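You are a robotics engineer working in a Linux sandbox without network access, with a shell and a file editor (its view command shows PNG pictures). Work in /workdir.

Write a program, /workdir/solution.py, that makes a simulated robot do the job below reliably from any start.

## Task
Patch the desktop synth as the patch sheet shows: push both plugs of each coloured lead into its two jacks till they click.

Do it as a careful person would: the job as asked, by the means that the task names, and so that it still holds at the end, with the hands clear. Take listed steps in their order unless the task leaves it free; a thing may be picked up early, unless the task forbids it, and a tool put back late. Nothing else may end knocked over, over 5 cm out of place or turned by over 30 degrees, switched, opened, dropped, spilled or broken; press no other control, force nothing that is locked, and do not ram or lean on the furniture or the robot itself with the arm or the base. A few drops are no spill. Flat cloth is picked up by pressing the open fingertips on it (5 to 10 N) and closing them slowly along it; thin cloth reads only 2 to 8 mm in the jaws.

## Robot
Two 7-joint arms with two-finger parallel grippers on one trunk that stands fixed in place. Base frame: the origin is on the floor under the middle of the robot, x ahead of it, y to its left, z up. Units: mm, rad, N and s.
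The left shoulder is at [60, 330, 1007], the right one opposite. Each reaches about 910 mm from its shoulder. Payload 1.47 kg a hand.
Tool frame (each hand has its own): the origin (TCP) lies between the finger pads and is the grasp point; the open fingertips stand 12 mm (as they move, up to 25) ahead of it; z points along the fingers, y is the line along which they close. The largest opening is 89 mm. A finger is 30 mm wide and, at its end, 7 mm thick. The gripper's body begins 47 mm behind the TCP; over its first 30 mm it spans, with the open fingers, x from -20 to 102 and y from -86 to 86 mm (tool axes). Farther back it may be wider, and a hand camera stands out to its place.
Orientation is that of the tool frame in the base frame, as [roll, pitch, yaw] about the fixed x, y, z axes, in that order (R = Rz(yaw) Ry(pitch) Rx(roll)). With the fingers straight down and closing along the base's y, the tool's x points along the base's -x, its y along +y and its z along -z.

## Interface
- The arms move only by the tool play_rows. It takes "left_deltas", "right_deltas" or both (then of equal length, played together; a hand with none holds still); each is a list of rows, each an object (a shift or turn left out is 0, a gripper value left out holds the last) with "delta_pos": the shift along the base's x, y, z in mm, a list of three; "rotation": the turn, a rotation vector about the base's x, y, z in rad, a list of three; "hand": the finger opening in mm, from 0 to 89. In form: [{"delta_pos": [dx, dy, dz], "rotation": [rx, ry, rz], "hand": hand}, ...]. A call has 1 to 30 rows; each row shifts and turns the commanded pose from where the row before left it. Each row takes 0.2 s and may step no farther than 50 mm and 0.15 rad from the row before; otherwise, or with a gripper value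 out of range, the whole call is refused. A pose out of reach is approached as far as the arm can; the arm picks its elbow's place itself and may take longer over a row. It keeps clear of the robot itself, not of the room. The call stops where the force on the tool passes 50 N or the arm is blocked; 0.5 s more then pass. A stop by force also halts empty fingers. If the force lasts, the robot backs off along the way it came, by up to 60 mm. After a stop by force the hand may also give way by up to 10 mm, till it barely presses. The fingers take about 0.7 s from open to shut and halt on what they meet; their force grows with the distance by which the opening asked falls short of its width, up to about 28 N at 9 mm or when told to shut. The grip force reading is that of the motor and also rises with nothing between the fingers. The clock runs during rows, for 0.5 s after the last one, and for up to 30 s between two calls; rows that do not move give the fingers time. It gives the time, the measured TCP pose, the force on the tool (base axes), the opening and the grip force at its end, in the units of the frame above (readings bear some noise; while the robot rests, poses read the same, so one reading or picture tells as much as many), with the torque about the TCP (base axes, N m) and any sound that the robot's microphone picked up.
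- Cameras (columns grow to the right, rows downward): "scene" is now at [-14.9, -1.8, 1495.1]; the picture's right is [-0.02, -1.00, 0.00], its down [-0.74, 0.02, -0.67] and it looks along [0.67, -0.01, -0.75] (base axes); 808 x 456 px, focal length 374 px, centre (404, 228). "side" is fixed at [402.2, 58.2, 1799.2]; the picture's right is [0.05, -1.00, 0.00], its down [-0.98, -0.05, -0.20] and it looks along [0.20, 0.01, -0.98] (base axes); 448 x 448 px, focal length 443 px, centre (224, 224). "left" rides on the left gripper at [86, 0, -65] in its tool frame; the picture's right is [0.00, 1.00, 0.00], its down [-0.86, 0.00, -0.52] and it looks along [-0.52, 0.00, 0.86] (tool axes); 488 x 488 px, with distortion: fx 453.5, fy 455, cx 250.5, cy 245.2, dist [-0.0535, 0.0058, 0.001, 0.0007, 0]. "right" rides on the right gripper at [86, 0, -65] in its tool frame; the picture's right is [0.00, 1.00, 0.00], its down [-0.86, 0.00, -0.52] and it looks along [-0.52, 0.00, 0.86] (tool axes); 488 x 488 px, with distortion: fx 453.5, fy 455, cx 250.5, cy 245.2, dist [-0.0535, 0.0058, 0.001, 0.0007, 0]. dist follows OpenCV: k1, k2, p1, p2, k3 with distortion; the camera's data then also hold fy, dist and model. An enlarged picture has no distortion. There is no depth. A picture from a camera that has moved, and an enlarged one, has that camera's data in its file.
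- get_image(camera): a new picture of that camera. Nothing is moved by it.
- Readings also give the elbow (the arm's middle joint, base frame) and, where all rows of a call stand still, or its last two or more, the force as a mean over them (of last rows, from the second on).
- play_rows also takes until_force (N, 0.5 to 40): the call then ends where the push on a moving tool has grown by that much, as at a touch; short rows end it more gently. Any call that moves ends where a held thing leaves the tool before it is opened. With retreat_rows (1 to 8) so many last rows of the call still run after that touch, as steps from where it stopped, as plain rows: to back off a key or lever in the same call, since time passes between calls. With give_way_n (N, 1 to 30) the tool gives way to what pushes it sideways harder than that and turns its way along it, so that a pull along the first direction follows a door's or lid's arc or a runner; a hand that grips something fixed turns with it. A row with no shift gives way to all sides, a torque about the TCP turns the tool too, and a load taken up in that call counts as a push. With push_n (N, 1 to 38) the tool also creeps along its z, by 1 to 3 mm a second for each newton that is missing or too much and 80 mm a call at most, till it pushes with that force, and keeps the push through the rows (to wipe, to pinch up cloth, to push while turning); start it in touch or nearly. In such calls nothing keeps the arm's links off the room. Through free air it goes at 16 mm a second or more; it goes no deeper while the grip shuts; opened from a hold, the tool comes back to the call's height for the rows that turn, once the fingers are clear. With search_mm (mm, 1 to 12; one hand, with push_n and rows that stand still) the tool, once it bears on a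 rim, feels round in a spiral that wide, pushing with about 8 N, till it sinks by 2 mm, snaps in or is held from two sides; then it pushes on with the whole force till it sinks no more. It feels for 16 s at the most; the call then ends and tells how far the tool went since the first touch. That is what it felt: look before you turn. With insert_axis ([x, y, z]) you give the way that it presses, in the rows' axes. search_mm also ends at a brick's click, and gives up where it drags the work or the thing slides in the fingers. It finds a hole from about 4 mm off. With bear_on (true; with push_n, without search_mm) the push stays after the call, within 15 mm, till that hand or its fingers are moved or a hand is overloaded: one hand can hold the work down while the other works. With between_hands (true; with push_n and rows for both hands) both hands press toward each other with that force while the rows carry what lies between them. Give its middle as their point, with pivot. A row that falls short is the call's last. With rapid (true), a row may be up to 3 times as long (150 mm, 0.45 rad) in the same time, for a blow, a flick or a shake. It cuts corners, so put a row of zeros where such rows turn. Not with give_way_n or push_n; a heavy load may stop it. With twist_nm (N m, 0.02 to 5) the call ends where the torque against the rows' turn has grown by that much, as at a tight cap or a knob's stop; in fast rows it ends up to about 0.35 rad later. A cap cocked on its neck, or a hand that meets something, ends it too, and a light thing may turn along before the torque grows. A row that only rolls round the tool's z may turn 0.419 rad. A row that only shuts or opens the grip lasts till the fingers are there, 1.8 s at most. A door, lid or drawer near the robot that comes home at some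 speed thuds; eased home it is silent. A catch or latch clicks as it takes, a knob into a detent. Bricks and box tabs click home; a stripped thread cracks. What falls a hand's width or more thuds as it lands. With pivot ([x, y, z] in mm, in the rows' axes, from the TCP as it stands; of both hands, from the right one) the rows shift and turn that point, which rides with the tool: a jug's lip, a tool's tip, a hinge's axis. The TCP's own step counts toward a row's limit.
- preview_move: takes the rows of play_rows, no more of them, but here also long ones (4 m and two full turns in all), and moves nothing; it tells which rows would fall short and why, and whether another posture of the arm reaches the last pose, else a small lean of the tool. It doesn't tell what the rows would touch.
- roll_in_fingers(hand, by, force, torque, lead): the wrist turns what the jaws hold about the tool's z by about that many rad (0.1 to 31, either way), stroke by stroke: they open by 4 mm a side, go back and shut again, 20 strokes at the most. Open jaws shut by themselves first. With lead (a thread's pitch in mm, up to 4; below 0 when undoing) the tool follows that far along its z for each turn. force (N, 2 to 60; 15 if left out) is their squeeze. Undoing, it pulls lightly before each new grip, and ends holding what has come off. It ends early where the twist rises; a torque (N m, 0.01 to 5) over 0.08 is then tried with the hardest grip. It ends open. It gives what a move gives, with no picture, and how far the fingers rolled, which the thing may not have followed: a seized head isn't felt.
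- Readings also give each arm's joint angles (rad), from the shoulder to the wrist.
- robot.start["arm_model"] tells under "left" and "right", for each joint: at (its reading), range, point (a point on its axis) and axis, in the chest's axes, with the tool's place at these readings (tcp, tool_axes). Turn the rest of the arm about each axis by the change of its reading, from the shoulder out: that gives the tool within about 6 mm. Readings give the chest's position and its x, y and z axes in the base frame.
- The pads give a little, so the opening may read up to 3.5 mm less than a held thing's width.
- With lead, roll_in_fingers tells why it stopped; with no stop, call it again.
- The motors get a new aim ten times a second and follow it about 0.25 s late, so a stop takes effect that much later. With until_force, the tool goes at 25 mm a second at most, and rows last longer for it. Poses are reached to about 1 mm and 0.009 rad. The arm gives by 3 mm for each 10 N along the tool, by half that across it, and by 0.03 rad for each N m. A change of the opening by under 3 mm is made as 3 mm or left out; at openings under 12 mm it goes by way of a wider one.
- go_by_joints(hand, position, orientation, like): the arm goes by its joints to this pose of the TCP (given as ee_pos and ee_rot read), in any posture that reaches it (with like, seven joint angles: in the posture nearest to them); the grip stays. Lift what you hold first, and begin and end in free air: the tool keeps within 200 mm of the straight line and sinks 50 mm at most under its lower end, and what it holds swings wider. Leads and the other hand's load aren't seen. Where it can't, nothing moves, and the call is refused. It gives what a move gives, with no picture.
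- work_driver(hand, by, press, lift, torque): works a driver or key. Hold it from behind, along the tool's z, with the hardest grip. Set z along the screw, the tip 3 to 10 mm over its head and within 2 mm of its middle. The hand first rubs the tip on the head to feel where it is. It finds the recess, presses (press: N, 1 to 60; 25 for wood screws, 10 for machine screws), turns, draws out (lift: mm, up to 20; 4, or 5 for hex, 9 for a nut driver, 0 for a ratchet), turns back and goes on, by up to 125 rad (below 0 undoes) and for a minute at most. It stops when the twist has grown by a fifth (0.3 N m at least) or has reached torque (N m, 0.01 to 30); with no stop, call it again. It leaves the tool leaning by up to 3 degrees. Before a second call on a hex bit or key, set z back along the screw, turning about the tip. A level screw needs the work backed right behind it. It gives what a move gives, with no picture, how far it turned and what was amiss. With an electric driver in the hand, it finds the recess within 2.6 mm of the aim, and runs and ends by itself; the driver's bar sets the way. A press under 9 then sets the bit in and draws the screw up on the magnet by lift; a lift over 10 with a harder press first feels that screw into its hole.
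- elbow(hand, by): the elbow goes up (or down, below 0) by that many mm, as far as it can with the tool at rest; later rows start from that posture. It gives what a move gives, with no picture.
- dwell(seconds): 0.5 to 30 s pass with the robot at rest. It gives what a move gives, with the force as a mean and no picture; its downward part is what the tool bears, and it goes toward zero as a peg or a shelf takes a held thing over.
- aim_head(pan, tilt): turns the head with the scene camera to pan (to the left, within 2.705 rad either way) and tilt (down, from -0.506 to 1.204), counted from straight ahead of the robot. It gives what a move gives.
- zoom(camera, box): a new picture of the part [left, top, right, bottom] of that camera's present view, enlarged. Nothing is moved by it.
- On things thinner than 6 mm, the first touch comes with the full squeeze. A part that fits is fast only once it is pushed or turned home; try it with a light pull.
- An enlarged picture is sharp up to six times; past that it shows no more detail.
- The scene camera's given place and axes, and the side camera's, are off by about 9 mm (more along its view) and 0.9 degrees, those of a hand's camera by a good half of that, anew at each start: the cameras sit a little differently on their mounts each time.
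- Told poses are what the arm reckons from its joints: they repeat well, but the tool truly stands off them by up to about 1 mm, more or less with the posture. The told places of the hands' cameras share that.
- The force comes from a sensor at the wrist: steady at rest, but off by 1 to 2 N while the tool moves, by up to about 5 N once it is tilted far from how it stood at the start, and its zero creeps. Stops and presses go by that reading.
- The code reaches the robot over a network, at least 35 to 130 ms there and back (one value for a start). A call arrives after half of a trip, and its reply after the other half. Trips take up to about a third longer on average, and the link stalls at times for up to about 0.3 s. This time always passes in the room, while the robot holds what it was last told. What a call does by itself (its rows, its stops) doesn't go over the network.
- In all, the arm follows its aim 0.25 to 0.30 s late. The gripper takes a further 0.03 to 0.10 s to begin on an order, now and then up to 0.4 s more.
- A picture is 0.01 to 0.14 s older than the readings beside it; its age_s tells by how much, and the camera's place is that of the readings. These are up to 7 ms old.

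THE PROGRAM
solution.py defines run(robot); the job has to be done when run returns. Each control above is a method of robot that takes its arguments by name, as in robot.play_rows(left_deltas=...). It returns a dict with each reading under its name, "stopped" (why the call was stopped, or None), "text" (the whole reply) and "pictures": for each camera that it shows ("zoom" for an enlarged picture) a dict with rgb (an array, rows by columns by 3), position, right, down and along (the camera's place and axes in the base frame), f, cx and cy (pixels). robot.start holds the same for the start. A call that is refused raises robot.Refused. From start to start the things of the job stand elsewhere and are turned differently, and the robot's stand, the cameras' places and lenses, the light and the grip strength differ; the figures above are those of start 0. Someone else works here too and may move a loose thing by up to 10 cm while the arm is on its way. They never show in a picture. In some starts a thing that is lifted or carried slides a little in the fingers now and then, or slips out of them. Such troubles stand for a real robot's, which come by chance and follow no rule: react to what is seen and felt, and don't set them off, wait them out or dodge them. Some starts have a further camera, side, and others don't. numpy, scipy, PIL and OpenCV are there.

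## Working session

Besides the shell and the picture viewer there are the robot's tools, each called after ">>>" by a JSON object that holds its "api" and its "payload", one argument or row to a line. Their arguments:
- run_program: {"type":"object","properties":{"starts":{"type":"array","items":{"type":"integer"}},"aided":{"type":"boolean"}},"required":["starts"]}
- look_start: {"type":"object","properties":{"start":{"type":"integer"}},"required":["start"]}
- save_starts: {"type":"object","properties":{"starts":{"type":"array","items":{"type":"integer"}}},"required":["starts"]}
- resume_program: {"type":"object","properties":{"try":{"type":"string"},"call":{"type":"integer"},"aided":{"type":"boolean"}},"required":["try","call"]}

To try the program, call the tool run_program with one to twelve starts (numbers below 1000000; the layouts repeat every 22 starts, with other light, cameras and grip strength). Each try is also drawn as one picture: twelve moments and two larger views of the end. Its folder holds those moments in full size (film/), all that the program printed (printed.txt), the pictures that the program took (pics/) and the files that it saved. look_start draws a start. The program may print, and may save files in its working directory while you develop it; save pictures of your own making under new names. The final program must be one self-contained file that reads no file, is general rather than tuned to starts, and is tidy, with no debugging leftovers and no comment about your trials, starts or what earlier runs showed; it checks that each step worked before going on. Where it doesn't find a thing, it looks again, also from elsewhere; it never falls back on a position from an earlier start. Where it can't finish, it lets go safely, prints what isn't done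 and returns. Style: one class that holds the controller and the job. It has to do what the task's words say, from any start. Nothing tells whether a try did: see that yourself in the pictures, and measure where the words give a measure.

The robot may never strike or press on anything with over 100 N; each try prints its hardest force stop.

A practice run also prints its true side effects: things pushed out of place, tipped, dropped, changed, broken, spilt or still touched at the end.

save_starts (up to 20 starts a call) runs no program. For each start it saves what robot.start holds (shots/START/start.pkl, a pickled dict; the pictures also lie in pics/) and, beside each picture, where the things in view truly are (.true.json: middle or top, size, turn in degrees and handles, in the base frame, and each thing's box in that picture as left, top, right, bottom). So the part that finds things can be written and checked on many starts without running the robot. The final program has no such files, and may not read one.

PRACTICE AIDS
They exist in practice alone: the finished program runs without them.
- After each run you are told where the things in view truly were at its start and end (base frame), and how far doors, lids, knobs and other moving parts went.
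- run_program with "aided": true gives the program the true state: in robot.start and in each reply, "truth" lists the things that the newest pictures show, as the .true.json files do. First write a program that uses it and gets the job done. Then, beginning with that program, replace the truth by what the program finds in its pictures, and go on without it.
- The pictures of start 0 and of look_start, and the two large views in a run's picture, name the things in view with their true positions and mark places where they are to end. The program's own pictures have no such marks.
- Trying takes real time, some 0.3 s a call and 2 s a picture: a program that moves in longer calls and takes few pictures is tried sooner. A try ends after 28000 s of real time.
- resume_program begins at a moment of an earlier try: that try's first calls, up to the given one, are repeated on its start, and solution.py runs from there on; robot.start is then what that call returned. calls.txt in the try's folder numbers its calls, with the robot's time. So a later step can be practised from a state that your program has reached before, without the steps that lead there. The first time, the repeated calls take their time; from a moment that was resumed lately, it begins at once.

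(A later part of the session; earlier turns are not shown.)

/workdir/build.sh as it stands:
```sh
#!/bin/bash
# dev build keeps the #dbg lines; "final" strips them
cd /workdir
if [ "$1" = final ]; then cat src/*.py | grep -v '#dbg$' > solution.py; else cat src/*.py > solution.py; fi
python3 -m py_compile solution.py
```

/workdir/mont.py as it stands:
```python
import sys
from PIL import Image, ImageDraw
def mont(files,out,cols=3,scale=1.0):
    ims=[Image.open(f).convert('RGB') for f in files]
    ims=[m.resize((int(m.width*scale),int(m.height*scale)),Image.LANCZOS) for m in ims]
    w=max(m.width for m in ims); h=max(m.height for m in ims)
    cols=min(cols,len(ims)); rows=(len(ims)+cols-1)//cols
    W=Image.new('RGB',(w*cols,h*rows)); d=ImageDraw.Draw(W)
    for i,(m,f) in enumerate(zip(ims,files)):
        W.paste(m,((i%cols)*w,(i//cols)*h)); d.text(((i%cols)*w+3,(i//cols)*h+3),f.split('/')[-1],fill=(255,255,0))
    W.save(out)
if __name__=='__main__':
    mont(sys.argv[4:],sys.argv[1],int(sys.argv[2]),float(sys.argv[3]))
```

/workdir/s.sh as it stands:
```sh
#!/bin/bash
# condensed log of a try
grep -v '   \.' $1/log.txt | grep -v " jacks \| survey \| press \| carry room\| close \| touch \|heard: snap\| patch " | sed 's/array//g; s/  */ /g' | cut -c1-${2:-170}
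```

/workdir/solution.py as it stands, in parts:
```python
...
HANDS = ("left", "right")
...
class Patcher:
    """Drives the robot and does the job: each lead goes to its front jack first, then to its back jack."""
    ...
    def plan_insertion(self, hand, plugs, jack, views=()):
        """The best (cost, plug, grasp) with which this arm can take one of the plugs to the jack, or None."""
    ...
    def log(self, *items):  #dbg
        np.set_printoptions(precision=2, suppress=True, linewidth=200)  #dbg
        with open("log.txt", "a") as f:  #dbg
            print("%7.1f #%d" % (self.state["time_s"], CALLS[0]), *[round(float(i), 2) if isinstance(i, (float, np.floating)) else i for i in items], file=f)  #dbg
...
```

>>> {"api": "resume_program", "payload": {
  "try": "029_start68",
  "call": 583
}}

```text
start 68: the program ran to its end; ended at 1063 s after 84 calls; force stops 0; side effects: none; picture: runs/030_start68/film.png
truly, at the start (base frame, mm): red patch lead middle [767.0, -250.0, 733.0]; red patch plug middle [686.0, -209.0, 737.0], turned -55.0 degrees; red patch plug middle [677.0, -252.0, 737.0], turned 58.0 degrees; orange patch lead middle [674.0, 370.0, 733.0]; orange patch plug middle [586.0, 394.0, 737.0], turned -63.0 degrees; orange patch plug middle [585.0, 350.0, 737.0], turned 24.0 degrees; yellow patch lead middle [542.0, -207.0, 733.0]; yellow patch plug middle [577.0, -123.0, 737.0], turned -157.0 degrees; yellow patch plug middle [534.0, -117.0, 737.0], turned -124.0 degrees; green patch lead middle [558.0, 274.0, 733.0]; green patch plug middle [523.0, 190.0, 737.0], turned 8.0 degrees; green patch plug middle [567.0, 184.0, 737.0], turned 156.0 degrees; blue patch lead middle [710.0, 263.0, 733.0]; blue patch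 plug middle [626.0, 295.0, 737.0], turned -80.0 degrees; blue patch plug middle [621.0, 252.0, 737.0], turned 66.0 degrees; purple patch lead middle [551.0, -44.0, 733.0]
truly, at the end (base frame, mm): red patch lead middle [767.0, -250.0, 733.0]; red patch plug middle [686.0, -209.0, 737.0], turned -55.0 degrees; red patch plug middle [677.0, -252.0, 737.0], turned 58.0 degrees; orange patch lead middle [674.0, 370.0, 733.0]; orange patch plug middle [586.0, 394.0, 737.0], turned -63.0 degrees; orange patch plug middle [585.0, 350.0, 737.0], turned 24.0 degrees; yellow patch lead middle [722.0, 130.0, 856.0]; yellow patch plug middle [669.0, 123.0, 793.0], turned -158.0 degrees; yellow patch plug middle [723.0, 85.0, 793.0], turned -151.0 degrees; green patch lead middle [733.0, -38.0, 831.0]; green patch plug middle [729.0, 1.0, 793.0], turned 168.0 degrees; green patch plug middle [683.0, -45.0, 793.0], turned 157.0 degrees; blue patch lead middle [718.0, -21.0, 871.0]; blue patch plug middle [676.0, 39.0, 793.0], turned 170.0 degrees; blue patch plug middle [736.0, -82.0, 793.0], turned -164.0 degrees; purple patch lead middle [744.0, -96.0, 850.0]
[('red', 2), ('red', 8), ('orange', 0), ('orange', 9), ('pink', 6), ('pink', 15)]
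```

```bash
cd /workdir; head -22 runs/030_start68/log.txt | sed 's/  */ /g' | cut -c1-190; ./s.sh runs/030_start68 130 | tail -n +6 | head -20; ls runs/030_start68/pics/*.png | head -5 | tr '\n' ' '; python3 mont.py v/a.png 2 0.9 $(ls runs/030_start68/pics/*_left.png | sort -V | sed -n 1,2p)
```

```text
 939.3 #2 ==== blue 14
 940.7 #3 . l 13 {'until_force': 4} off [ 46.76 -11.94 -39.91] F [1.4, 1.7, -3.6] q [ 1.24 0.83 -0.92 1.74 -0.78 -0.18 1.44] stopped in row 3 (left hand): the force on the tool changed by as
 940.7 #3 leave stopped [ 0.26 0.45 -2.37] [ 1.4 1.7 -3.6] True
 941.6 #4 . l 1 {} off [0.1 0.31 1.1 ] F [0.4, 1.7, -2.4] q [ 1.24 0.83 -0.91 1.73 -0.78 -0.18 1.44] []
 942.5 #5 . l 1 {'until_force': 4} off [0. 0.5 0.9] F [0.4, 1.7, -2.2] q [ 1.24 0.83 -0.91 1.73 -0.78 -0.18 1.44] []
 943.8 #6 . l 14 {'until_force': 4} off [ 44.96 -10.53 -39.01] F [2.0, 0.9, -4.9] q [ 1.25 0.83 -0.92 1.75 -0.77 -0.18 1.44] stopped in row 3 (left hand): the force on the tool changed by as
 943.8 #6 leave stopped [-0.12 -0.49 -4.6 ] [ 2. 0.9 -4.9] True
 944.6 #7 . l 1 {} off [ 0.9 -0.49 1.4 ] F [0.1, 2.0, -2.3] q [ 1.23 0.83 -0.9 1.72 -0.77 -0.18 1.43] []
 945.7 #8 . l 2 {'until_force': 4} off [ 1.18 -0.37 1.79] F [0.3, 0.8, 0.0] q [ 1.27 0.86 -0.95 1.75 -0.75 -0.21 1.45] []
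 949.0 #9 . l 13 {'until_force': 4} off [ 1.44 -0.11 2.08] F [0.2, 0.8, -0.5] q [ 1.49 0.71 -1.1 1.96 -0.77 -0.2 1.42] []
 952.7 #10 . l 15 {'until_force': 4} off [ 2.27 -0.13 2.33] F [0.1, 0.8, -0.5] q [ 1.15 0.75 -0.75 1.64 -0.72 -0.03 1.29] []
 960.8 #12 . l 31 {'until_force': 4} off [ 2.8 -1.07 -1.43] F [0.1, 0.9, -0.5] q [ 1.3 0.29 -0.78 1.85 -0.81 0.19 1.14] []
 961.7 #13 . l 31 {'until_force': 4} off [0.4 0.43 3.57] F [0.2, 0.8, -0.7] q [ 1.31 0.28 -0.78 1.85 -0.81 0.2 1.14] []
 964.8 #14 . l 0 joints off [-0.08 0.44 0.25] F [0.2, 0.7, -0.5] q [-0.73 -0.36 0. 2.03 0. 1.47 0. ] []
 968.1 #15 . r 0 joints off [ 0.53 -0.43 0.43] F [-2.2, 1.3, -0.2] q [ 0.38 -0.03 0.11 2.26 0.01 0.02 -0.01] []
 970.0 #16 . r 3 {} off [ 0.52 -0.52 0.32] F [-1.9, 1.3, 0.0] q [ 0.38 -0.03 0.11 2.26 0.01 0.02 -0.01] []
 971.1 #18 sight 0.83 0.83
 971.1 #18 follow [0, 2, 4, 6, 15] [-0.05 0.1 0. -0.1 ]
 974.5 #19 . r 0 joints off [0.38 0.57 0.38] F [-2.7, 1.5, -0.7] q [ 0.34 0.42 0.01 2.56 0. -1.11 -0. ] []
 978.0 #22 . r 0 joints off [0.68 0.3 0.77] F [-2.3, 1.5, -0.4] q [-0.85 0.64 0.82 2.33 -0.86 -0.65 0.26] []
 979.1 #24 detour 29.02 2
 981.1 #25 . r 0 joints off [-0.09 0.36 0.27] F [-3.6, 1.5, -0.9] q [-0.01 0.37 0.33 2.29 -0.11 -1.29 0.04] []
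 979.1 #24 detour 29.02 2
 984.1 #28 mend 1.0 [-0.7 -1.21 16.49] True
 984.1 #28 standing grasp 60 9
 984.1 #28 detour 36.96 2
 1001.2 #42 hover [] [0. 0. 0.]
 1004.8 #44 gauge -0.65
 1030.5 #57 peck 0.0 0.0 20.03 [-0.4 0.5 1. ] 0.0
 1038.9 #66 standing grasp 60.0 29.5
 1042.3 #69 top grip 8.1
 1058.0 #80 detour 33.37 2
runs/030_start68/pics/641_left.png runs/030_start68/pics/657_right.png runs/030_start68/pics/660_right.png runs/030_start68/pics/663_right.png runs/030_start68/pics/668_right.png 
```

View /workdir/v/a.png

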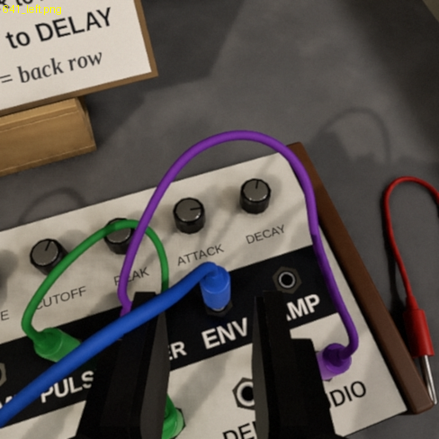

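```bash
cd /workdir && ./build.sh && cat >> solution.py <<'E'

_h = Patcher.hopeless
def hopeless(self, plugs, views, jack, goes):
    seen = self.__dict__.setdefault("forced", set())
    if jack not in seen:
        seen.add(jack)
        self.log("forced", any(self.plan_insertion(hand, plugs, jack, views) for hand in HANDS))
        return True
    return _h(self, plugs, views, jack, goes)
Patcher.hopeless = hopeless
E
python3 -m py_compile solution.py
```

```text
(no output)
```

>>> {"api": "run_program", "payload": {
  "starts": [83,39,84,35,9,68,10,11,12,7,8,15],
  "aided": true
}}

```text
start 83: the program ran to its end; ended at 3531 s after 2254 calls; force stops 0; side effects: ws blue lead a on the floor; ws blue lead b on the floor; picture: runs/031_start83/film.png
truly, at the start (base frame, mm): red patch lead middle [735.0, -327.0, 733.0]; red patch plug middle [647.0, -305.0, 737.0], turned -43.0 degrees; red patch plug middle [647.0, -349.0, 737.0], turned 71.0 degrees; orange patch lead middle [707.0, 267.0, 733.0]; orange patch plug middle [620.0, 293.0, 737.0], turned -64.0 degrees; orange patch plug middle [618.0, 249.0, 737.0], turned 24.0 degrees; yellow patch lead middle [534.0, -318.0, 733.0]; yellow patch plug middle [554.0, -229.0, 737.0], turned -151.0 degrees; yellow patch plug middle [510.0, -230.0, 737.0], turned -64.0 degrees; green patch lead middle [550.0, 213.0, 733.0]; green patch plug middle [515.0, 130.0, 737.0], turned 7.0 degrees; green patch plug middle [558.0, 123.0, 737.0], turned 156.0 degrees; blue patch lead middle [758.0, 130.0, 733.0]; blue patch plug middle [686.0, 185.0, 737.0], turned -95.0 degrees; blue patch plug middle [668.0, 144.0, 737.0], turned 33.0 degrees; purple patch lead middle [542.0, -104.0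, 733.0]
truly, at the end (base frame, mm): red patch lead middle [672.0, 13.0, 857.0]; red patch plug middle [661.0, 65.0, 793.0], turned 135.0 degrees; red patch plug middle [621.0, -24.0, 793.0], turned 167.0 degrees; orange patch lead middle [646.0, 62.0, 872.0]; orange patch plug middle [666.0, 24.0, 793.0], turned 0.0 degrees; orange patch plug middle [612.0, 60.0, 793.0], turned 86.0 degrees; yellow patch lead middle [662.0, 24.0, 836.0]; yellow patch plug middle [616.0, 18.0, 793.0], turned -153.0 degrees; yellow patch plug middle [670.0, -18.0, 793.0], turned -154.0 degrees; green patch lead middle [689.0, -141.0, 851.0]; green patch plug middle [679.0, -102.0, 793.0], turned 172.0 degrees; green patch plug middle [634.0, -149.0, 793.0], turned 159.0 degrees; blue patch lead middle [430.0, -327.0, 22.0]; blue patch plug middle [485.0, -359.0, 7.0], turned 106.0 degrees; blue patch plug middle [375.0, -367.0, 7.0], turned -64.0 degrees; purple patch lead middle [695.0, -202.0, 835.0]
Setback with the orange lead: the lead caught on something.
The orange plug is not put down: the lead caught on something.
The orange plug is not put down: the lead caught on something.
Setback with the blue lead: the pin did not find the hole.
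Setback with the blue lead: the plug is no longer where it was.
Not plugged in: blue (front row), blue (back row).

start 39: the program ran to its end; ended at 5456 s after 3560 calls; force stops 0; side effects: none; picture: runs/031_start39/film.png
truly, at the start (base frame, mm): red patch lead middle [735.0, -327.0, 733.0]; red patch plug middle [647.0, -305.0, 737.0], turned -43.0 degrees; red patch plug middle [647.0, -349.0, 737.0], turned 71.0 degrees; orange patch lead middle [707.0, 267.0, 733.0]; orange patch plug middle [620.0, 293.0, 737.0], turned -64.0 degrees; orange patch plug middle [618.0, 249.0, 737.0], turned 24.0 degrees; yellow patch lead middle [534.0, -318.0, 733.0]; yellow patch plug middle [554.0, -229.0, 737.0], turned -151.0 degrees; yellow patch plug middle [510.0, -230.0, 737.0], turned -64.0 degrees; green patch lead middle [550.0, 213.0, 733.0]; green patch plug middle [515.0, 130.0, 737.0], turned 7.0 degrees; green patch plug middle [558.0, 123.0, 737.0], turned 156.0 degrees; blue patch lead middle [758.0, 130.0, 733.0]; blue patch plug middle [686.0, 185.0, 737.0], turned -95.0 degrees; blue patch plug middle [668.0, 144.0, 737.0], turned 33.0 degrees; purple patch lead middle [542.0, -104.0, 733.0]
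truly, at the end (base frame, mm): red patch lead middle [671.0, 12.0, 859.0]; red patch plug middle [660.0, 65.0, 793.0], turned 171.0 degrees; red patch plug middle [621.0, -24.0, 793.0], turned 163.0 degrees; orange patch lead middle [660.0, 63.0, 863.0]; orange patch plug middle [665.0, 23.0, 793.0], turned 30.0 degrees; orange patch plug middle [611.0, 59.0, 793.0], turned 90.0 degrees; yellow patch lead middle [669.0, 23.0, 832.0]; yellow patch plug middle [616.0, 17.0, 793.0], turned -151.0 degrees; yellow patch plug middle [670.0, -18.0, 793.0], turned -150.0 degrees; green patch lead middle [692.0, -141.0, 845.0]; green patch plug middle [680.0, -102.0, 793.0], turned 148.0 degrees; green patch plug middle [636.0, -149.0, 793.0], turned 157.0 degrees; blue patch lead middle [674.0, -128.0, 846.0]; blue patch plug middle [626.0, -66.0, 793.0], turned 172.0 degrees; blue patch plug middle [690.0, -185.0, 793.0], turned 113.0 degrees; purple patch lead middle [692.0, -204.0, 827.0]
Setback with the purple lead: the plug does not come out.
Setback with the orange lead: the plug does not come out.
Setback with the blue lead: the plug did not click.
Setback with the blue lead: the plug is not seen in its jack.
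Setback with the purple lead: the plug does not come out.
Setback with the orange lead: the plug does not come out.
Setback with the orange lead: the plug does not come out.
Setback with the orange lead: the plug does not come out.
Setback with the orange lead: the plug does not come out.
Setback with the orange lead: the plug does not come out.
Setback with the orange lead: the plug does not come out.
Setback with the orange lead: the plug does not come out.
Setback with the orange lead: the plug does not come out.
Setback with the orange lead: the plug does not come out.
Setback with the orange lead: the plug does not come out.
Setback with the orange lead: the plug does not come out.
Setback with the orange lead: the plug does not come out.
Setback with the orange lead: the plug does not come out.
Setback with the orange lead: the plug does not come out.
Setback with the orange lead: the plug does not come out.
Setback with the orange lead: the plug does not come out.
Setback with the orange lead: the plug does not come out.
All leads are patched.

start 84: the program ran to its end; ended at 4025 s after 2669 calls; force stops 0; side effects: none; picture: runs/031_start84/film.png
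truly, at the start (base frame, mm): red patch lead middle [836.0, -207.0, 733.0]; red patch plug middle [748.0, -225.0, 737.0], turned 95.0 degrees; red patch plug middle [767.0, -265.0, 737.0], turned 50.0 degrees; orange patch lead middle [827.0, 391.0, 733.0]; orange patch plug middle [742.0, 361.0, 737.0], turned -17.0 degrees; orange patch plug middle [766.0, 324.0, 737.0], turned 76.0 degrees; yellow patch lead middle [576.0, -201.0, 733.0]; yellow patch plug middle [593.0, -112.0, 737.0], turned -139.0 degrees; yellow patch plug middle [549.0, -115.0, 737.0], turned -28.0 degrees; green patch lead middle [539.0, 251.0, 733.0]; green patch plug middle [523.0, 162.0, 737.0], turned 20.0 degrees; green patch plug middle [567.0, 165.0, 737.0], turned 168.0 degrees; blue patch lead middle [708.0, 292.0, 733.0]; blue patch plug middle [618.0, 300.0, 737.0], turned -59.0 degrees; blue patch plug middle [625.0, 256.0, 737.0], turned 77.0 degrees; purple patch lead middle [566.0, -77.0, 733.0]
truly, at the end (base frame, mm): red patch lead middle [725.0, 118.0, 857.0]; red patch plug middle [673.0, 86.0, 793.0], turned -177.0 degrees; red patch plug middle [719.0, 172.0, 793.0], turned -22.0 degrees; orange patch lead middle [712.0, 165.0, 870.0]; orange patch plug middle [721.0, 130.0, 793.0], turned 10.0 degrees; orange patch plug middle [669.0, 170.0, 793.0], turned 151.0 degrees; yellow patch lead middle [712.0, 133.0, 834.0]; yellow patch plug middle [671.0, 128.0, 793.0], turned -165.0 degrees; yellow patch plug middle [723.0, 88.0, 793.0], turned -152.0 degrees; green patch lead middle [727.0, -35.0, 822.0]; green patch plug middle [727.0, 4.0, 793.0], turned 170.0 degrees; green patch plug middle [679.0, -40.0, 793.0], turned 163.0 degrees; blue patch lead middle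 [725.0, -11.0, 861.0]; blue patch plug middle [675.0, 44.0, 793.0], turned 176.0 degrees; blue patch plug middle [731.0, -80.0, 793.0], turned -134.0 degrees; purple patch lead middle [735.0, -98.0, 841.0]
Setback with the green lead: the plug does not come out.
Setback with the pink lead: the plug does not come out.
Setback with the pink lead: the plug does not come out.
Setback with the pink lead: the plug does not come out.
Setback with the pink lead: the plug does not come out.
Setback with the pink lead: the plug does not come out.
Setback with the pink lead: the plug does not come out.
Setback with the pink lead: the plug does not come out.
Setback with the pink lead: the plug does not come out.
Setback with the pink lead: the plug does not come out.
Setback with the pink lead: the plug does not come out.
Setback with the pink lead: the plug does not come out.
All leads are patched.

start 35: the program ran to its end; ended at 4741 s after 3177 calls; force stops 8, the hardest at 104 N; side effects: ws yellow lead a on the floor; ws yellow lead b on the floor; picture: runs/031_start35/film.png
truly, at the start (base frame, mm): red patch lead middle [787.0, -242.0, 733.0]; red patch plug middle [702.0, -209.0, 737.0], turned -50.0 degrees; red patch plug middle [697.0, -253.0, 737.0], turned 63.0 degrees; orange patch lead middle [785.0, 368.0, 733.0]; orange patch plug middle [694.0, 374.0, 737.0], turned -51.0 degrees; orange patch plug middle [702.0, 331.0, 737.0], turned 36.0 degrees; yellow patch lead middle [569.0, -295.0, 733.0]; yellow patch plug middle [578.0, -205.0, 737.0], turned -144.0 degrees; yellow patch plug middle [535.0, -211.0, 737.0], turned -57.0 degrees; green patch lead middle [523.0, 292.0, 733.0]; green patch plug middle [522.0,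 202.0, 737.0], turned 29.0 degrees; green patch plug middle [565.0, 212.0, 737.0], turned 178.0 degrees; blue patch lead middle [738.0, 270.0, 733.0]; blue patch plug middle [650.0, 292.0, 737.0], turned -75.0 degrees; blue patch plug middle [650.0, 248.0, 737.0], turned 75.0 degrees; purple patch lead middle [509.0, 25.0, 733.0]
truly, at the end (base frame, mm): red patch lead middle [696.0, 125.0, 869.0]; red patch plug middle [698.0, 176.0, 793.0], turned 147.0 degrees; red patch plug middle [650.0, 91.0, 793.0], turned 174.0 degrees; orange patch lead middle [692.0, 171.0, 865.0]; orange patch plug middle [699.0, 134.0, 793.0], turned 11.0 degrees; orange patch plug middle [648.0, 175.0, 793.0], turned -169.0 degrees; yellow patch lead middle [209.0, -650.0, 4.0]; yellow patch plug middle [243.0, -591.0, 12.0], turned 23.0 degrees; yellow patch plug middle [268.0, -585.0, 7.0], turned 162.0 degrees; green patch lead middle [702.0, -34.0, 852.0]; green patch plug middle [701.0, 8.0, 793.0], turned -122.0 degrees; green patch plug middle [652.0, -35.0, 793.0], turned 136.0 degrees; blue patch lead middle [702.0, -5.0, 855.0]; blue patch plug middle [650.0, 49.0, 793.0], turned -162.0 degrees; blue patch plug middle [702.0, -76.0, 793.0], turned -156.0 degrees; purple patch lead middle [703.0, -87.0, 830.0]
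Setback with the purple lead: the plug does not come out.
Setback with the green lead: the lead caught on something.
Setback with the yellow lead: the plug did not click.
Setback with the yellow lead: the plug is not seen in its jack.
Setback with the orange lead: the plug does not come out.
Setback with the pink lead: the plug does not come out.
Setback with the pink lead: the right arm was stopped on its way.
Setback with the green lead: the lead caught on something.
The green plug is not put down: the lead caught on something.
The green plug is not put down: the lead caught on something.
Setback with the orange lead: the plug does not come out.
Setback with the orange lead: the plug does not come out.
Setback with the orange lead: the plug does not come out.
Setback with the orange lead: the plug does not come out.
Setback with the orange lead: the plug does not come out.
Setback with the orange lead: the plug does not come out.
Setback with the orange lead: the plug does not come out.
Setback with the yellow lead: the plug lies where the fingers cannot take it.
Setback with the yellow lead: the plug lies where the fingers cannot take it.
Setback with the yellow lead: the plug lies where the fingers cannot take it.
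Not plugged in: yellow (front row), yellow (back row).

start 9: the program ran to its end; ended at 5847 s after 3554 calls; force stops 0; side effects: ws blue lead a on the floor; ws blue lead b on the floor; picture: runs/031_start9/film.png
truly, at the start (base frame, mm): red patch lead middle [825.0, 279.0, 733.0]; red patch plug middle [748.0, 231.0, 737.0], turned 3.0 degrees; red patch plug middle [779.0, 200.0, 737.0], turned 117.0 degrees; orange patch lead middle [389.0, 717.0, 733.0]; orange patch plug middle [315.0, 660.0, 737.0], turned -30.0 degrees; orange patch plug middle [356.0, 634.0, 737.0], turned 131.0 degrees; yellow patch lead middle [634.0, 118.0, 733.0]; yellow patch plug middle [585.0, 195.0, 737.0], turned -105.0 degrees; yellow patch plug middle [555.0, 163.0, 737.0], turned -18.0 degrees; green patch lead middle [293.0, 505.0, 733.0]; green patch plug middle [323.0, 419.0, 737.0], turned 49.0 degrees; green patch plug middle [360.0, 443.0, 737.0], turned -162.0 degrees; blue patch lead middle [463.0, 673.0, 733.0]; blue patch plug middle [407.0, 605.0, 737.0], turned 144.0 degrees; blue patch plug middle [436.0, 586.0, 737.0], turned -12.0 degrees; purple patch lead middle [516.0, 253.0, 733.0]
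truly, at the end (base frame, mm): red patch lead middle [506.0, 463.0, 873.0]; red patch plug middle [478.0, 500.0, 793.0], turned -167.0 degrees; red patch plug middle [507.0, 407.0, 793.0], turned -86.0 degrees; orange patch lead middle [478.0, 503.0, 846.0]; orange patch plug middle [509.0, 472.0, 793.0], turned 74.0 degrees; orange patch plug middle [444.0, 463.0, 793.0], turned -119.0 degrees; yellow patch lead middle [524.0, 459.0, 824.0]; yellow patch plug middle [475.0, 435.0, 793.0], turned -81.0 degrees; yellow patch plug middle [540.0, 444.0, 793.0], turned -119.0 degrees; green patch lead middle [491.0, 270.0, 754.0]; green patch plug middle [483.0, 301.0, 738.0], turned -131.0 degrees; green patch plug middle [511.0, 229.0, 749.0], turned 82.0 degrees; blue patch lead middle [431.0, 162.0, 6.0]; blue patch plug middle [433.0, 144.0, 7.0], turned -84.0 degrees; blue patch plug middle [484.0, 249.0, 7.0], turned 131.0 degrees; purple patch lead middle [683.0, 319.0, 839.0]
Setback with the green lead: the fingers met something on their way.
Setback with the green lead: the end of the way is out of reach.
Setback with the blue lead: the end of the way is out of reach.
Setback with the red lead: the end of the way is out of reach.
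Setback with the green lead: the end of the way is out of reach.
Setback with the blue lead: the hand was stopped on its way down.
Setback with the blue lead: the end of the way is out of reach.
Setback with the green lead: the plug did not click.
Setback with the green lead: the plug is not seen in its jack.
Setback with the green lead: the fingers did not close on the cord.
Setback with the green lead: the end of the way is out of reach.
Setback with the blue lead: the fingers met something on their way.
Setback with the green lead: the plug did not click.
Setback with the green lead: the plug is not seen in its jack.
Setback with the green lead: the plug did not click.
Setback with the green lead: the plug is not seen in its jack.
Setback with the green lead: the fingers met something on their way.
Setback with the blue lead: the fingers met something on their way.
Setback with the green lead: the plug lies where the fingers cannot take it.
Setback with the green lead: the end of the way is out of reach.
Setback with the green lead: the fingers met something on their way.
Setback with the green lead: the fingers met something on their way.
Setback with the green lead: the fingers met something on their way.
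Setback with the green lead: the plug has shifted in the fingers.
Setback with the green lead: the fingers did not close on the plug alone.
Setback with the green lead: the fingers did not close on the plug alone.
Setback with the green lead: the end of the way is out of reach.
Not plugged in: green (front row), green (back row), blue (front row), blue (back row).

start 68: the program ran to its end; ended at 2735 s after 1636 calls; force stops 0; side effects: none; picture: runs/031_start68/film.png
truly, at the start (base frame, mm): red patch lead middle [767.0, -250.0, 733.0]; red patch plug middle [686.0, -209.0, 737.0], turned -55.0 degrees; red patch plug middle [677.0, -252.0, 737.0], turned 58.0 degrees; orange patch lead middle [674.0, 370.0, 733.0]; orange patch plug middle [586.0, 394.0, 737.0], turned -63.0 degrees; orange patch plug middle [585.0, 350.0, 737.0], turned 24.0 degrees; yellow patch lead middle [542.0, -207.0, 733.0]; yellow patch plug middle [577.0, -123.0, 737.0], turned -157.0 degrees; yellow patch plug middle [534.0, -117.0, 737.0], turned -124.0 degrees; green patch lead middle [558.0, 274.0, 733.0]; green patch plug middle [523.0, 190.0, 737.0], turned 8.0 degrees; green patch plug middle [567.0, 184.0, 737.0], turned 156.0 degrees; blue patch lead middle [710.0, 263.0, 733.0]; blue patch plug middle [626.0, 295.0, 737.0], turned -80.0 degrees; blue patch plug middle [621.0, 252.0, 737.0], turned 66.0 degrees; purple patch lead middle [551.0, -44.0, 733.0]
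truly, at the end (base frame, mm): red patch lead middle [723.0, 117.0, 861.0]; red patch plug middle [716.0, 169.0, 793.0], turned 145.0 degrees; red patch plug middle [673.0, 81.0, 793.0], turned -166.0 degrees; orange patch lead middle [714.0, 167.0, 861.0]; orange patch plug middle [719.0, 127.0, 793.0], turned 5.0 degrees; orange patch plug middle [666.0, 165.0, 793.0], turned 175.0 degrees; yellow patch lead middle [705.0, 129.0, 840.0]; yellow patch plug middle [669.0, 123.0, 793.0], turned -156.0 degrees; yellow patch plug middle [723.0, 85.0, 793.0], turned -167.0 degrees; green patch lead middle [740.0, -40.0, 828.0]; green patch plug middle [729.0, 1.0, 793.0], turned 142.0 degrees; green patch plug middle [683.0, -45.0, 793.0], turned 164.0 degrees; blue patch lead middle [728.0, -20.0, 865.0]; blue patch plug middle [676.0, 39.0, 793.0], turned 170.0 degrees; blue patch plug middle [736.0, -82.0, 793.0], turned -144.0 degrees; purple patch lead middle [743.0, -98.0, 836.0]
Setback with the orange lead: the plug lies where the fingers cannot take it.
All leads are patched.

start 10: the program ran to its end; ended at 3103 s after 2125 calls; force stops 0; side effects: none; picture: runs/031_start10/film.png
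truly, at the start (base frame, mm): red patch lead middle [727.0, -429.0, 733.0]; red patch plug middle [638.0, -412.0, 737.0], turned -40.0 degrees; red patch plug middle [640.0, -456.0, 737.0], turned 74.0 degrees; orange patch lead middle [716.0, 176.0, 733.0]; orange patch plug middle [626.0, 188.0, 737.0], turned -55.0 degrees; orange patch plug middle [631.0, 144.0, 737.0], turned 32.0 degrees; yellow patch lead middle [564.0, -467.0, 733.0]; yellow patch plug middle [570.0, -376.0, 737.0], turned -141.0 degrees; yellow patch plug middle [527.0, -384.0, 737.0], turned -55.0 degrees; green patch lead middle [553.0, 65.0, 733.0]; green patch plug middle [525.0, -21.0, 737.0], turned 12.0 degrees; green patch plug middle [569.0, -24.0, 737.0], turned 161.0 degrees; blue patch lead middle [726.0, 81.0, 733.0]; blue patch plug middle [635.0, 85.0, 737.0], turned -61.0 degrees; blue patch plug middle [644.0, 42.0, 737.0], turned 85.0 degrees; purple patch lead middle [589.0, -262.0, 733.0]
truly, at the end (base frame, mm): red patch lead middle [730.0, -93.0, 856.0]; red patch plug middle [722.0, -41.0, 793.0], turned 160.0 degrees; red patch plug middle [675.0, -127.0, 793.0], turned 171.0 degrees; orange patch lead middle [712.0, -58.0, 876.0]; orange patch plug middle [723.0, -83.0, 793.0], turned 29.0 degrees; orange patch plug middle [672.0, -43.0, 793.0], turned 165.0 degrees; yellow patch lead middle [737.0, -95.0, 838.0]; yellow patch plug middle [673.0, -85.0, 793.0], turned -161.0 degrees; yellow patch plug middle [725.0, -125.0, 793.0], turned -142.0 degrees; green patch lead middle [737.0, -249.0, 856.0]; green patch plug middle [728.0, -209.0, 793.0], turned 153.0 degrees; green patch plug middle [680.0, -253.0, 793.0], turned 179.0 degrees; blue patch lead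 middle [725.0, -224.0, 863.0]; blue patch plug middle [676.0, -169.0, 793.0], turned 166.0 degrees; blue patch plug middle [731.0, -293.0, 793.0], turned -152.0 degrees; purple patch lead middle [738.0, -311.0, 837.0]
Setback with the purple lead: the plug does not come out.
Setback with the yellow lead: the plug does not come out.
Setback with the green lead: the plug does not come out.
Setback with the red lead: the pin did not find the hole.
Setback with the orange lead: the end of the way is out of reach.
Setback with the purple lead: the plug does not come out.
Setback with the purple lead: the plug does not come out.
Setback with the purple lead: the plug does not come out.
Setback with the green lead: the plug does not come out.
All leads are patched.

start 11: the program ran to its end; ended at 3341 s after 2144 calls; force stops 0; side effects: ws yellow lead a on the floor; ws yellow lead b on the floor; picture: runs/031_start11/film.png
truly, at the start (base frame, mm): red patch lead middle [764.0, -287.0, 733.0]; red patch plug middle [676.0, -266.0, 737.0], turned -43.0 degrees; red patch plug middle [676.0, -309.0, 737.0], turned 71.0 degrees; orange patch lead middle [761.0, 279.0, 733.0]; orange patch plug middle [683.0, 325.0, 737.0], turned -77.0 degrees; orange patch plug middle [671.0, 282.0, 737.0], turned 9.0 degrees; yellow patch lead middle [549.0, -304.0, 733.0]; yellow patch plug middle [563.0, -214.0, 737.0], turned -146.0 degrees; yellow patch plug middle [519.0, -219.0, 737.0], turned -59.0 degrees; green patch lead middle [580.0, 207.0, 733.0]; green patch plug middle [538.0, 127.0, 737.0], turned 2.0 degrees; green patch plug middle [580.0, 116.0, 737.0], turned 151.0 degrees; blue patch lead middle [742.0, 212.0, 733.0]; blue patch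 plug middle [655.0, 235.0, 737.0], turned -74.0 degrees; blue patch plug middle [654.0, 192.0, 737.0], turned 72.0 degrees; purple patch lead middle [510.0, -69.0, 733.0]
truly, at the end (base frame, mm): red patch lead middle [710.0, 63.0, 860.0]; red patch plug middle [704.0, 116.0, 793.0], turned 140.0 degrees; red patch plug middle [656.0, 31.0, 793.0], turned 177.0 degrees; orange patch lead middle [700.0, 105.0, 871.0]; orange patch plug middle [705.0, 74.0, 793.0], turned 19.0 degrees; orange patch plug middle [654.0, 115.0, 793.0], turned -158.0 degrees; yellow patch lead middle [388.0, -114.0, 7.0]; yellow patch plug middle [305.0, -147.0, 7.0], turned -135.0 degrees; yellow patch plug middle [448.0, -37.0, 11.0], turned -96.0 degrees; green patch lead middle [713.0, -78.0, 831.0]; green patch plug middle [658.0, -95.0, 793.0], turned 160.0 degrees; green patch plug middle [707.0, -52.0, 793.0], turned -51.0 degrees; blue patch lead middle [708.0, -65.0, 857.0]; blue patch plug middle [657.0, -11.0, 793.0], turned -165.0 degrees; blue patch plug middle [709.0, -136.0, 793.0], turned -124.0 degrees; purple patch lead middle [710.0, -155.0, 836.0]
Setback with the yellow lead: the lead caught on something.
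The yellow plug is not put down: the lead caught on something.
The yellow plug is not put down: the lead caught on something.
Setback with the yellow lead: the fingers met something on their way.
Setback with the yellow lead: the fingers met something on their way.
Setback with the yellow lead: the lead caught on something.
The yellow plug is not put down: the lead caught on something.
The yellow plug is not put down: the lead caught on something.
Not plugged in: yellow (front row), yellow (back row).

start 12: the program ran to its end; ended at 3170 s after 2095 calls; force stops 0; side effects: none; picture: runs/031_start12/film.png
truly, at the start (base frame, mm): red patch lead middle [758.0, -318.0, 733.0]; red patch plug middle [668.0, -305.0, 737.0], turned -37.0 degrees; red patch plug middle [673.0, -349.0, 737.0], turned 77.0 degrees; orange patch lead middle [680.0, 295.0, 733.0]; orange patch plug middle [591.0, 280.0, 737.0], turned -38.0 degrees; orange patch plug middle [608.0, 240.0, 737.0], turned 49.0 degrees; yellow patch lead middle [540.0, -335.0, 733.0]; yellow patch plug middle [567.0, -248.0, 737.0], turned -154.0 degrees; yellow patch plug middle [523.0, -246.0, 737.0], turned -68.0 degrees; green patch lead middle [526.0, 165.0, 733.0]; green patch plug middle [524.0, 75.0, 737.0], turned 29.0 degrees; green patch plug middle [567.0, 85.0, 737.0], turned 177.0 degrees; blue patch lead middle [738.0, 170.0, 733.0]; blue patch plug middle [650.0, 192.0, 737.0], turned -75.0 degrees; blue patch plug middle [650.0, 148.0, 737.0], turned 75.0 degrees; purple patch lead middle [536.0, -120.0, 733.0]
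truly, at the end (base frame, mm): red patch lead middle [699.0, 20.0, 859.0]; red patch plug middle [690.0, 71.0, 793.0], turned 168.0 degrees; red patch plug middle [648.0, -17.0, 793.0], turned 180.0 degrees; orange patch lead middle [691.0, 44.0, 820.0]; orange patch plug middle [694.0, 29.0, 793.0], turned 12.0 degrees; orange patch plug middle [640.0, 66.0, 793.0], turned 171.0 degrees; yellow patch lead middle [702.0, 10.0, 819.0]; yellow patch plug middle [644.0, 24.0, 793.0], turned -152.0 degrees; yellow patch plug middle [698.0, -13.0, 793.0], turned -137.0 degrees; green patch lead middle [717.0, -135.0, 842.0]; green patch plug middle [706.0, -96.0, 793.0], turned 143.0 degrees; green patch plug middle [660.0, -143.0, 793.0], turned 155.0 degrees; blue patch lead middle [704.0, -111.0, 861.0]; blue patch plug middle [652.0, -59.0, 793.0], turned -166.0 degrees; blue patch plug middle [713.0, -180.0, 793.0], turned -129.0 degrees; purple patch lead middle [714.0, -198.0, 828.0]
Setback with the purple lead: the plug does not come out.
Setback with the yellow lead: the plug does not come out.
Setback with the orange lead: the fingers met something on their way.
Setback with the purple lead: the plug does not come out.
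Setback with the purple lead: the plug does not come out.
Setback with the purple lead: the plug does not come out.
Setback with the purple lead: the plug does not come out.
Setback with the yellow lead: the plug does not come out.
All leads are patched.

start 7: the program ran to its end; ended at 3574 s after 2254 calls; force stops 1, the hardest at 50 N; side effects: none; picture: runs/031_start7/film.png
truly, at the start (base frame, mm): red patch lead middle [723.0, -394.0, 733.0]; red patch plug middle [639.0, -360.0, 737.0], turned -51.0 degrees; red patch plug middle [633.0, -403.0, 737.0], turned 63.0 degrees; orange patch lead middle [688.0, 246.0, 733.0]; orange patch plug middle [599.0, 227.0, 737.0], turned -35.0 degrees; orange patch plug middle [619.0, 188.0, 737.0], turned 52.0 degrees; yellow patch lead middle [571.0, -389.0, 733.0]; yellow patch plug middle [569.0, -298.0, 737.0], turned -136.0 degrees; yellow patch plug middle [526.0, -310.0, 737.0], turned -48.0 degrees; green patch lead middle [526.0, 107.0, 733.0]; green patch plug middle [521.0, 17.0, 737.0], turned 27.0 degrees; green patch plug middle [564.0, 25.0, 737.0], turned 175.0 degrees; blue patch lead middle [756.0, 118.0, 733.0]; blue patch plug middle [669.0, 142.0, 737.0], turned -74.0 degrees; blue patch plug middle [668.0, 98.0, 737.0], turned 72.0 degrees; purple patch lead middle [556.0, -181.0, 733.0]
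truly, at the end (base frame, mm): red patch lead middle [706.0, -36.0, 833.0]; red patch plug middle [707.0, 24.0, 793.0], turned 157.0 degrees; red patch plug middle [654.0, -57.0, 793.0], turned 179.0 degrees; orange patch lead middle [710.0, 20.0, 823.0]; orange patch plug middle [705.0, -18.0, 793.0], turned 1.0 degrees; orange patch plug middle [657.0, 26.0, 793.0], turned 159.0 degrees; yellow patch lead middle [682.0, -41.0, 879.0]; yellow patch plug middle [704.0, -60.0, 793.0], turned 20.0 degrees; yellow patch plug middle [655.0, -15.0, 793.0], turned -179.0 degrees; green patch lead middle [703.0, -188.0, 845.0]; green patch plug middle [700.0, -144.0, 793.0], turned 168.0 degrees; green patch plug middle [648.0, -183.0, 793.0], turned 172.0 degrees; blue patch lead middle [702.0, -157.0, 854.0]; blue patch plug middle [652.0, -99.0, 793.0], turned 170.0 degrees; blue patch plug middle [697.0, -227.0, 793.0], turned -161.0 degrees; purple patch lead middle [699.0, -245.0, 829.0]
Setback with the green lead: the plug does not come out.
Setback with the yellow lead: the fingers met something on their way.
Setback with the yellow lead: the fingers met something on their way.
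Setback with the yellow lead: the plug does not come out.
Setback with the pink lead: the plug does not come out.
Setback with the green lead: the plug does not come out.
Setback with the yellow lead: the plug does not come out.
Setback with the yellow lead: the plug does not come out.
Setback with the yellow lead: the plug does not come out.
All leads are patched.

start 8: the program ran to its end; ended at 2440 s after 1513 calls; force stops 0; side effects: none; picture: runs/031_start8/film.png
truly, at the start (base frame, mm): red patch lead middle [738.0, -330.0, 733.0]; red patch plug middle [650.0, -308.0, 737.0], turned -51.0 degrees; red patch plug middle [650.0, -352.0, 737.0], turned 73.0 degrees; orange patch lead middle [690.0, 245.0, 733.0]; orange patch plug middle [608.0, 287.0, 737.0], turned -75.0 degrees; orange patch plug middle [599.0, 244.0, 737.0], turned 13.0 degrees; yellow patch lead middle [510.0, -343.0, 733.0]; yellow patch plug middle [568.0, -272.0, 737.0], turned -176.0 degrees; yellow patch plug middle [528.0, -254.0, 737.0], turned -90.0 degrees; green patch lead middle [531.0, 191.0, 733.0]; green patch plug middle [506.0, 104.0, 737.0], turned 14.0 degrees; green patch plug middle [550.0, 103.0, 737.0], turned 162.0 degrees; blue patch lead middle [794.0, 170.0, 733.0]; blue patch plug middle [711.0, 207.0, 737.0], turned -83.0 degrees; blue patch plug middle [704.0, 163.0, 737.0], turned 63.0 degrees; purple patch lead middle [573.0, -182.0, 733.0]
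truly, at the end (base frame, mm): red patch lead middle [715.0, 11.0, 862.0]; red patch plug middle [715.0, 61.0, 793.0], turned 159.0 degrees; red patch plug middle [660.0, -19.0, 793.0], turned 165.0 degrees; orange patch lead middle [720.0, 63.0, 837.0]; orange patch plug middle [666.0, 65.0, 793.0], turned 176.0 degrees; orange patch plug middle [713.0, 20.0, 793.0], turned -157.0 degrees; yellow patch lead middle [715.0, 23.0, 842.0]; yellow patch plug middle [663.0, 23.0, 793.0], turned -165.0 degrees; yellow patch plug middle [710.0, -22.0, 793.0], turned -156.0 degrees; green patch lead middle [708.0, -144.0, 856.0]; green patch plug middle [705.0, -106.0, 793.0], turned 143.0 degrees; green patch plug middle [652.0, -145.0, 793.0], turned 153.0 degrees; blue patch lead middle [686.0, -123.0, 871.0]; blue patch plug middle [657.0, -61.0, 793.0], turned -85.0 degrees; blue patch plug middle [699.0, -190.0, 793.0], turned 177.0 degrees; purple patch lead middle [700.0, -214.0, 845.0]
Setback with the blue lead: the plug does not come out.
All leads are patched.

start 15: the program ran to its end; ended at 2627 s after 1722 calls; force stops 0; side effects: none; picture: runs/031_start15/film.png
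truly, at the start (base frame, mm): red patch lead middle [721.0, -429.0, 733.0]; red patch plug middle [632.0, -412.0, 737.0], turned -65.0 degrees; red patch plug middle [634.0, -455.0, 737.0], turned 68.0 degrees; orange patch lead middle [714.0, 173.0, 733.0]; orange patch plug middle [626.0, 196.0, 737.0], turned -62.0 degrees; orange patch plug middle [625.0, 152.0, 737.0], turned 25.0 degrees; yellow patch lead middle [578.0, -406.0, 733.0]; yellow patch plug middle [565.0, -316.0, 737.0], turned -114.0 degrees; yellow patch plug middle [525.0, -332.0, 737.0], turned -68.0 degrees; green patch lead middle [544.0, 52.0, 733.0]; green patch plug middle [519.0, -35.0, 737.0], turned 14.0 degrees; green patch plug middle [563.0, -36.0, 737.0], turned 162.0 degrees; blue patch lead middle [809.0, 82.0, 733.0]; blue patch plug middle [723.0, 113.0, 737.0], turned -79.0 degrees; blue patch plug middle [719.0, 69.0, 737.0], turned 67.0 degrees; purple patch lead middle [571.0, -310.0, 733.0]
truly, at the end (base frame, mm): red patch lead middle [719.0, -92.0, 868.0]; red patch plug middle [719.0, -42.0, 793.0], turned 166.0 degrees; red patch plug middle [672.0, -127.0, 793.0], turned -170.0 degrees; orange patch lead middle [703.0, -61.0, 878.0]; orange patch plug middle [720.0, -84.0, 793.0], turned 11.0 degrees; orange patch plug middle [669.0, -43.0, 793.0], turned 164.0 degrees; yellow patch lead middle [732.0, -101.0, 822.0]; yellow patch plug middle [670.0, -85.0, 793.0], turned -166.0 degrees; yellow patch plug middle [722.0, -126.0, 793.0], turned -138.0 degrees; green patch lead middle [731.0, -253.0, 839.0]; green patch plug middle [724.0, -210.0, 793.0], turned 149.0 degrees; green patch plug middle [676.0, -253.0, 793.0], turned 178.0 degrees; blue patch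 lead middle [727.0, -222.0, 852.0]; blue patch plug middle [673.0, -169.0, 793.0], turned -166.0 degrees; blue patch plug middle [727.0, -294.0, 793.0], turned -141.0 degrees; purple patch lead middle [732.0, -311.0, 833.0]
Setback with the red lead: the plug does not come out.
All leads are patched.
```

```bash
cd /workdir && grep -n -i "stopped in\|blocked" runs/031_start35/log.txt | grep NOTE | sed 's/  */ /g' | cut -c1-250; grep -n "force" runs/031_start35/printed.txt | head -3; grep -i "NOTE" runs/031_start7/log.txt | grep -v "heard: snap" | grep -i "stopped in" | sed 's/  */ /g' | cut -c1-250
```

```text
3528: 4636.1 #3106 NOTE r 7 {} off [0.1 0.67 1.13] F [0.9, -1.0, 0.7] q [-0.77 0.29 0.75 2.34 2.6 0.37 -2.75] stopped in row 7 (right hand): the force on the tool passed its limit at 50 N (the reading []
 2743.5 #1671 NOTE r 1 {} off [11.19 3.81 37.91] F [-2.9, -0.6, 3.2] q [ 0.74 0.57 -0.29 1.81 -2.35 0.2 2.65] stopped in row 1 (right hand): the arm was blocked; the commanded pose is now the measured []
 2857.5 #1750 NOTE r 1 {} off [11.09 3.43 37.42] F [-2.5, 0.4, 2.0] q [ 0.74 0.57 -0.28 1.81 -2.36 0.2 2.66] stopped in row 1 (right hand): the arm was blocked; the commanded pose is now the measured []
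 3241.1 #2025 NOTE r 1 {} off [ 6.88 3.51 33.92] F [-2.4, -0.7, 4.1] q [ 1.18 0.95 -0.99 1.97 -0.5 -0.49 1.21] stopped in row 1 (right hand): the force on the tool passed its limit at 50 N (the reading []
```

```bash
cd /workdir && for d in runs/031_*; do echo -n "$d: forced-direct "; grep -c "forced True" $d/log.txt | tr '\n' ' '; grep -c "forced False" $d/log.txt | tr '\n' ' '; echo -n " shed stops "; grep -c "shed stopped" $d/log.txt | tr '\n' ' '; echo -n " restarts "; grep -c " restart" $d/log.txt | tr '\n' ' '; echo -n " notout "; grep -c "does not come out" $d/log.txt; done
```

```text
runs/031_start10: forced-direct 7 0  shed stops 0  restarts 7  notout 7
runs/031_start11: forced-direct 7 0  shed stops 0  restarts 9  notout 0
runs/031_start12: forced-direct 7 0  shed stops 0  restarts 7  notout 7
runs/031_start15: forced-direct 7 0  shed stops 0  restarts 7  notout 1
runs/031_start35: forced-direct 5 1  shed stops 0  restarts 6  notout 10
runs/031_start39: forced-direct 6 1  shed stops 0  restarts 9  notout 20
runs/031_start68: forced-direct 7 0  shed stops 0  restarts 8  notout 0
runs/031_start7: forced-direct 7 0  shed stops 0  restarts 7  notout 7
runs/031_start8: forced-direct 7 0  shed stops 0  restarts 7  notout 1
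runs/031_start83: forced-direct 6 0  shed stops 0  restarts 6  notout 0
runs/031_start84: forced-direct 7 0  shed stops 0  restarts 7  notout 12
runs/031_start9: forced-direct 6 1  shed stops 0  restarts 12  notout 0
```

```bash
cd /workdir && grep -n "passed its limit\|was blocked" runs/031_start35/log.txt | cut -d: -f1 | tr '\n' ' '; echo; grep -n "arm was stopped" runs/031_start35/log.txt | cut -c1-100; n=$(grep -n "arm was stopped" runs/031_start35/log.txt | head -1 | cut -d: -f1); sed -n "$((n-9)),$((n+3))p" runs/031_start35/log.txt | sed 's/  */ /g' | cut -c1-230; echo; sed -n 3520,3531p runs/031_start35/log.txt | sed 's/  */ /g' | cut -c1-200; cat runs/031_start35/printed.txt | grep -i -v "setback\|not put" | head
```

```text
1705 2153 2158 3377 3528 3530 3534 3536 
1706: 2201.0 #1417 SETBACK pink 15 the right arm was stopped on its way
 2192.3 #1412 detour 39.68 2
 2194.7 #1413 . r 0 joints off [ 0.18 -0.55 -0.15] F [1.1, -1.1, 0.6] q [ 0.8 0.13 -0.52 2.74 -0.43 -0.43 0.67] []
 2196.6 #1414 . r 0 joints off [ 0.39 0.14 -0.23] F [1.0, -1.2, 0.2] q [ 0.93 0.66 -0.49 2.57 0.45 -0.96 0.07] []
 2197.7 #1416 found pink [(1.0, array([258.2, 46.2, -41.8]), array([-0.3 , -0.85, -0.44]))]
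 2197.7 #1416 found pink [(1.0, array([258. , 46.9, -42.5]), array([-0.28, -0.84, -0.46]))]
 2197.7 #1416 confirmed pink 1.0 [258.09 46.81 -42.4 ] [-0.29 -0.84 -0.45] 1
 2197.7 #1416 plan right direct 0.19 [258.09 46.81 -42.4 ] [-0.15 -0.43 0.89] [-18.17 0. 27.46] 57.0 24.0 False
 2197.7 #1416 detour 29.23 2
 2201.0 #1417 NOTE r 0 joints off [ 199.25 178.61 -271.43] F [-5.7, 7.9, 8.1] q [ 0.32 0.23 -0.32 2.36 0.15 0.23 -0.26] stopped (right hand): the force on the tool passed its limit at 104 N (the readings are fr ['stopped (right ha
 2201.0 #1417 SETBACK pink 15 the right arm was stopped on its way
 2201.0 #1419 ==== pink 15
 2203.0 #1420 . r 0 joints off [0.24 0.82 0.7 ] F [1.0, -1.1, 1.6] q [ 0.51 -0.1 0.01 2.33 -0.04 0.01 0.04] []
 2204.4 #1421 . r 3 {} off [ 0.24 -0.18 0.4 ] F [1.3, -1.2, 0.7] q [ 0.52 -0.1 0. 2.34 -0.03 0.01 0.03] []

 4624.1 #3100 found yellow []
 4624.1 #3100 found yellow []
 4627.9 #3101 . l 0 joints off [-0.3 -0.45 -0.19] F [1.8, -0.2, -0.9] q [ 0.46 0.29 -0.33 1.98 -0.96 0.34 0.94] []
 4628.9 #3103 found yellow []
 4628.9 #3103 found yellow []
 4628.9 #3103 found yellow [(0.69, array([-187.2, 223.3, 12.5]), array([ 0.54, -0.46, -0.71]))]
 4631.4 #3104 . l 0 joints off [-0.22 -0.07 0.13] F [1.1, 0.2, -0.9] q [-0.64 -0.36 -0.01 2.03 -0. 1.47 0.01] []
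 4634.1 #3105 . r 0 joints off [-0.3 0.67 -0.18] F [1.1, -1.1, 0.8] q [-0.82 -0.34 0.8 2.4 1.68 0.44 -1.44] []
 4636.1 #3106 NOTE r 7 {} off [0.1 0.67 1.13] F [0.9, -1.0, 0.7] q [-0.77 0.29 0.75 2.34 2.6 0.37 -2.75] stopped in row 7 (right hand): the force on the tool passed its limit at 50 N (the reading []
 4636.1 #3106 SETBACK in look
 4638.5 #3107 NOTE r 0 joints off [-40.63 -56.58 -35.18] F [1.5, -0.5, 1.3] q [-0.42 0.25 0.49 2.32 1.67 0.22 -1.75] stopped (right hand): the force on the tool passed its limit at 50 N (the readings 
 4638.5 #3107 SETBACK in look
Not plugged in: yellow (front row), yellow (back row).
```

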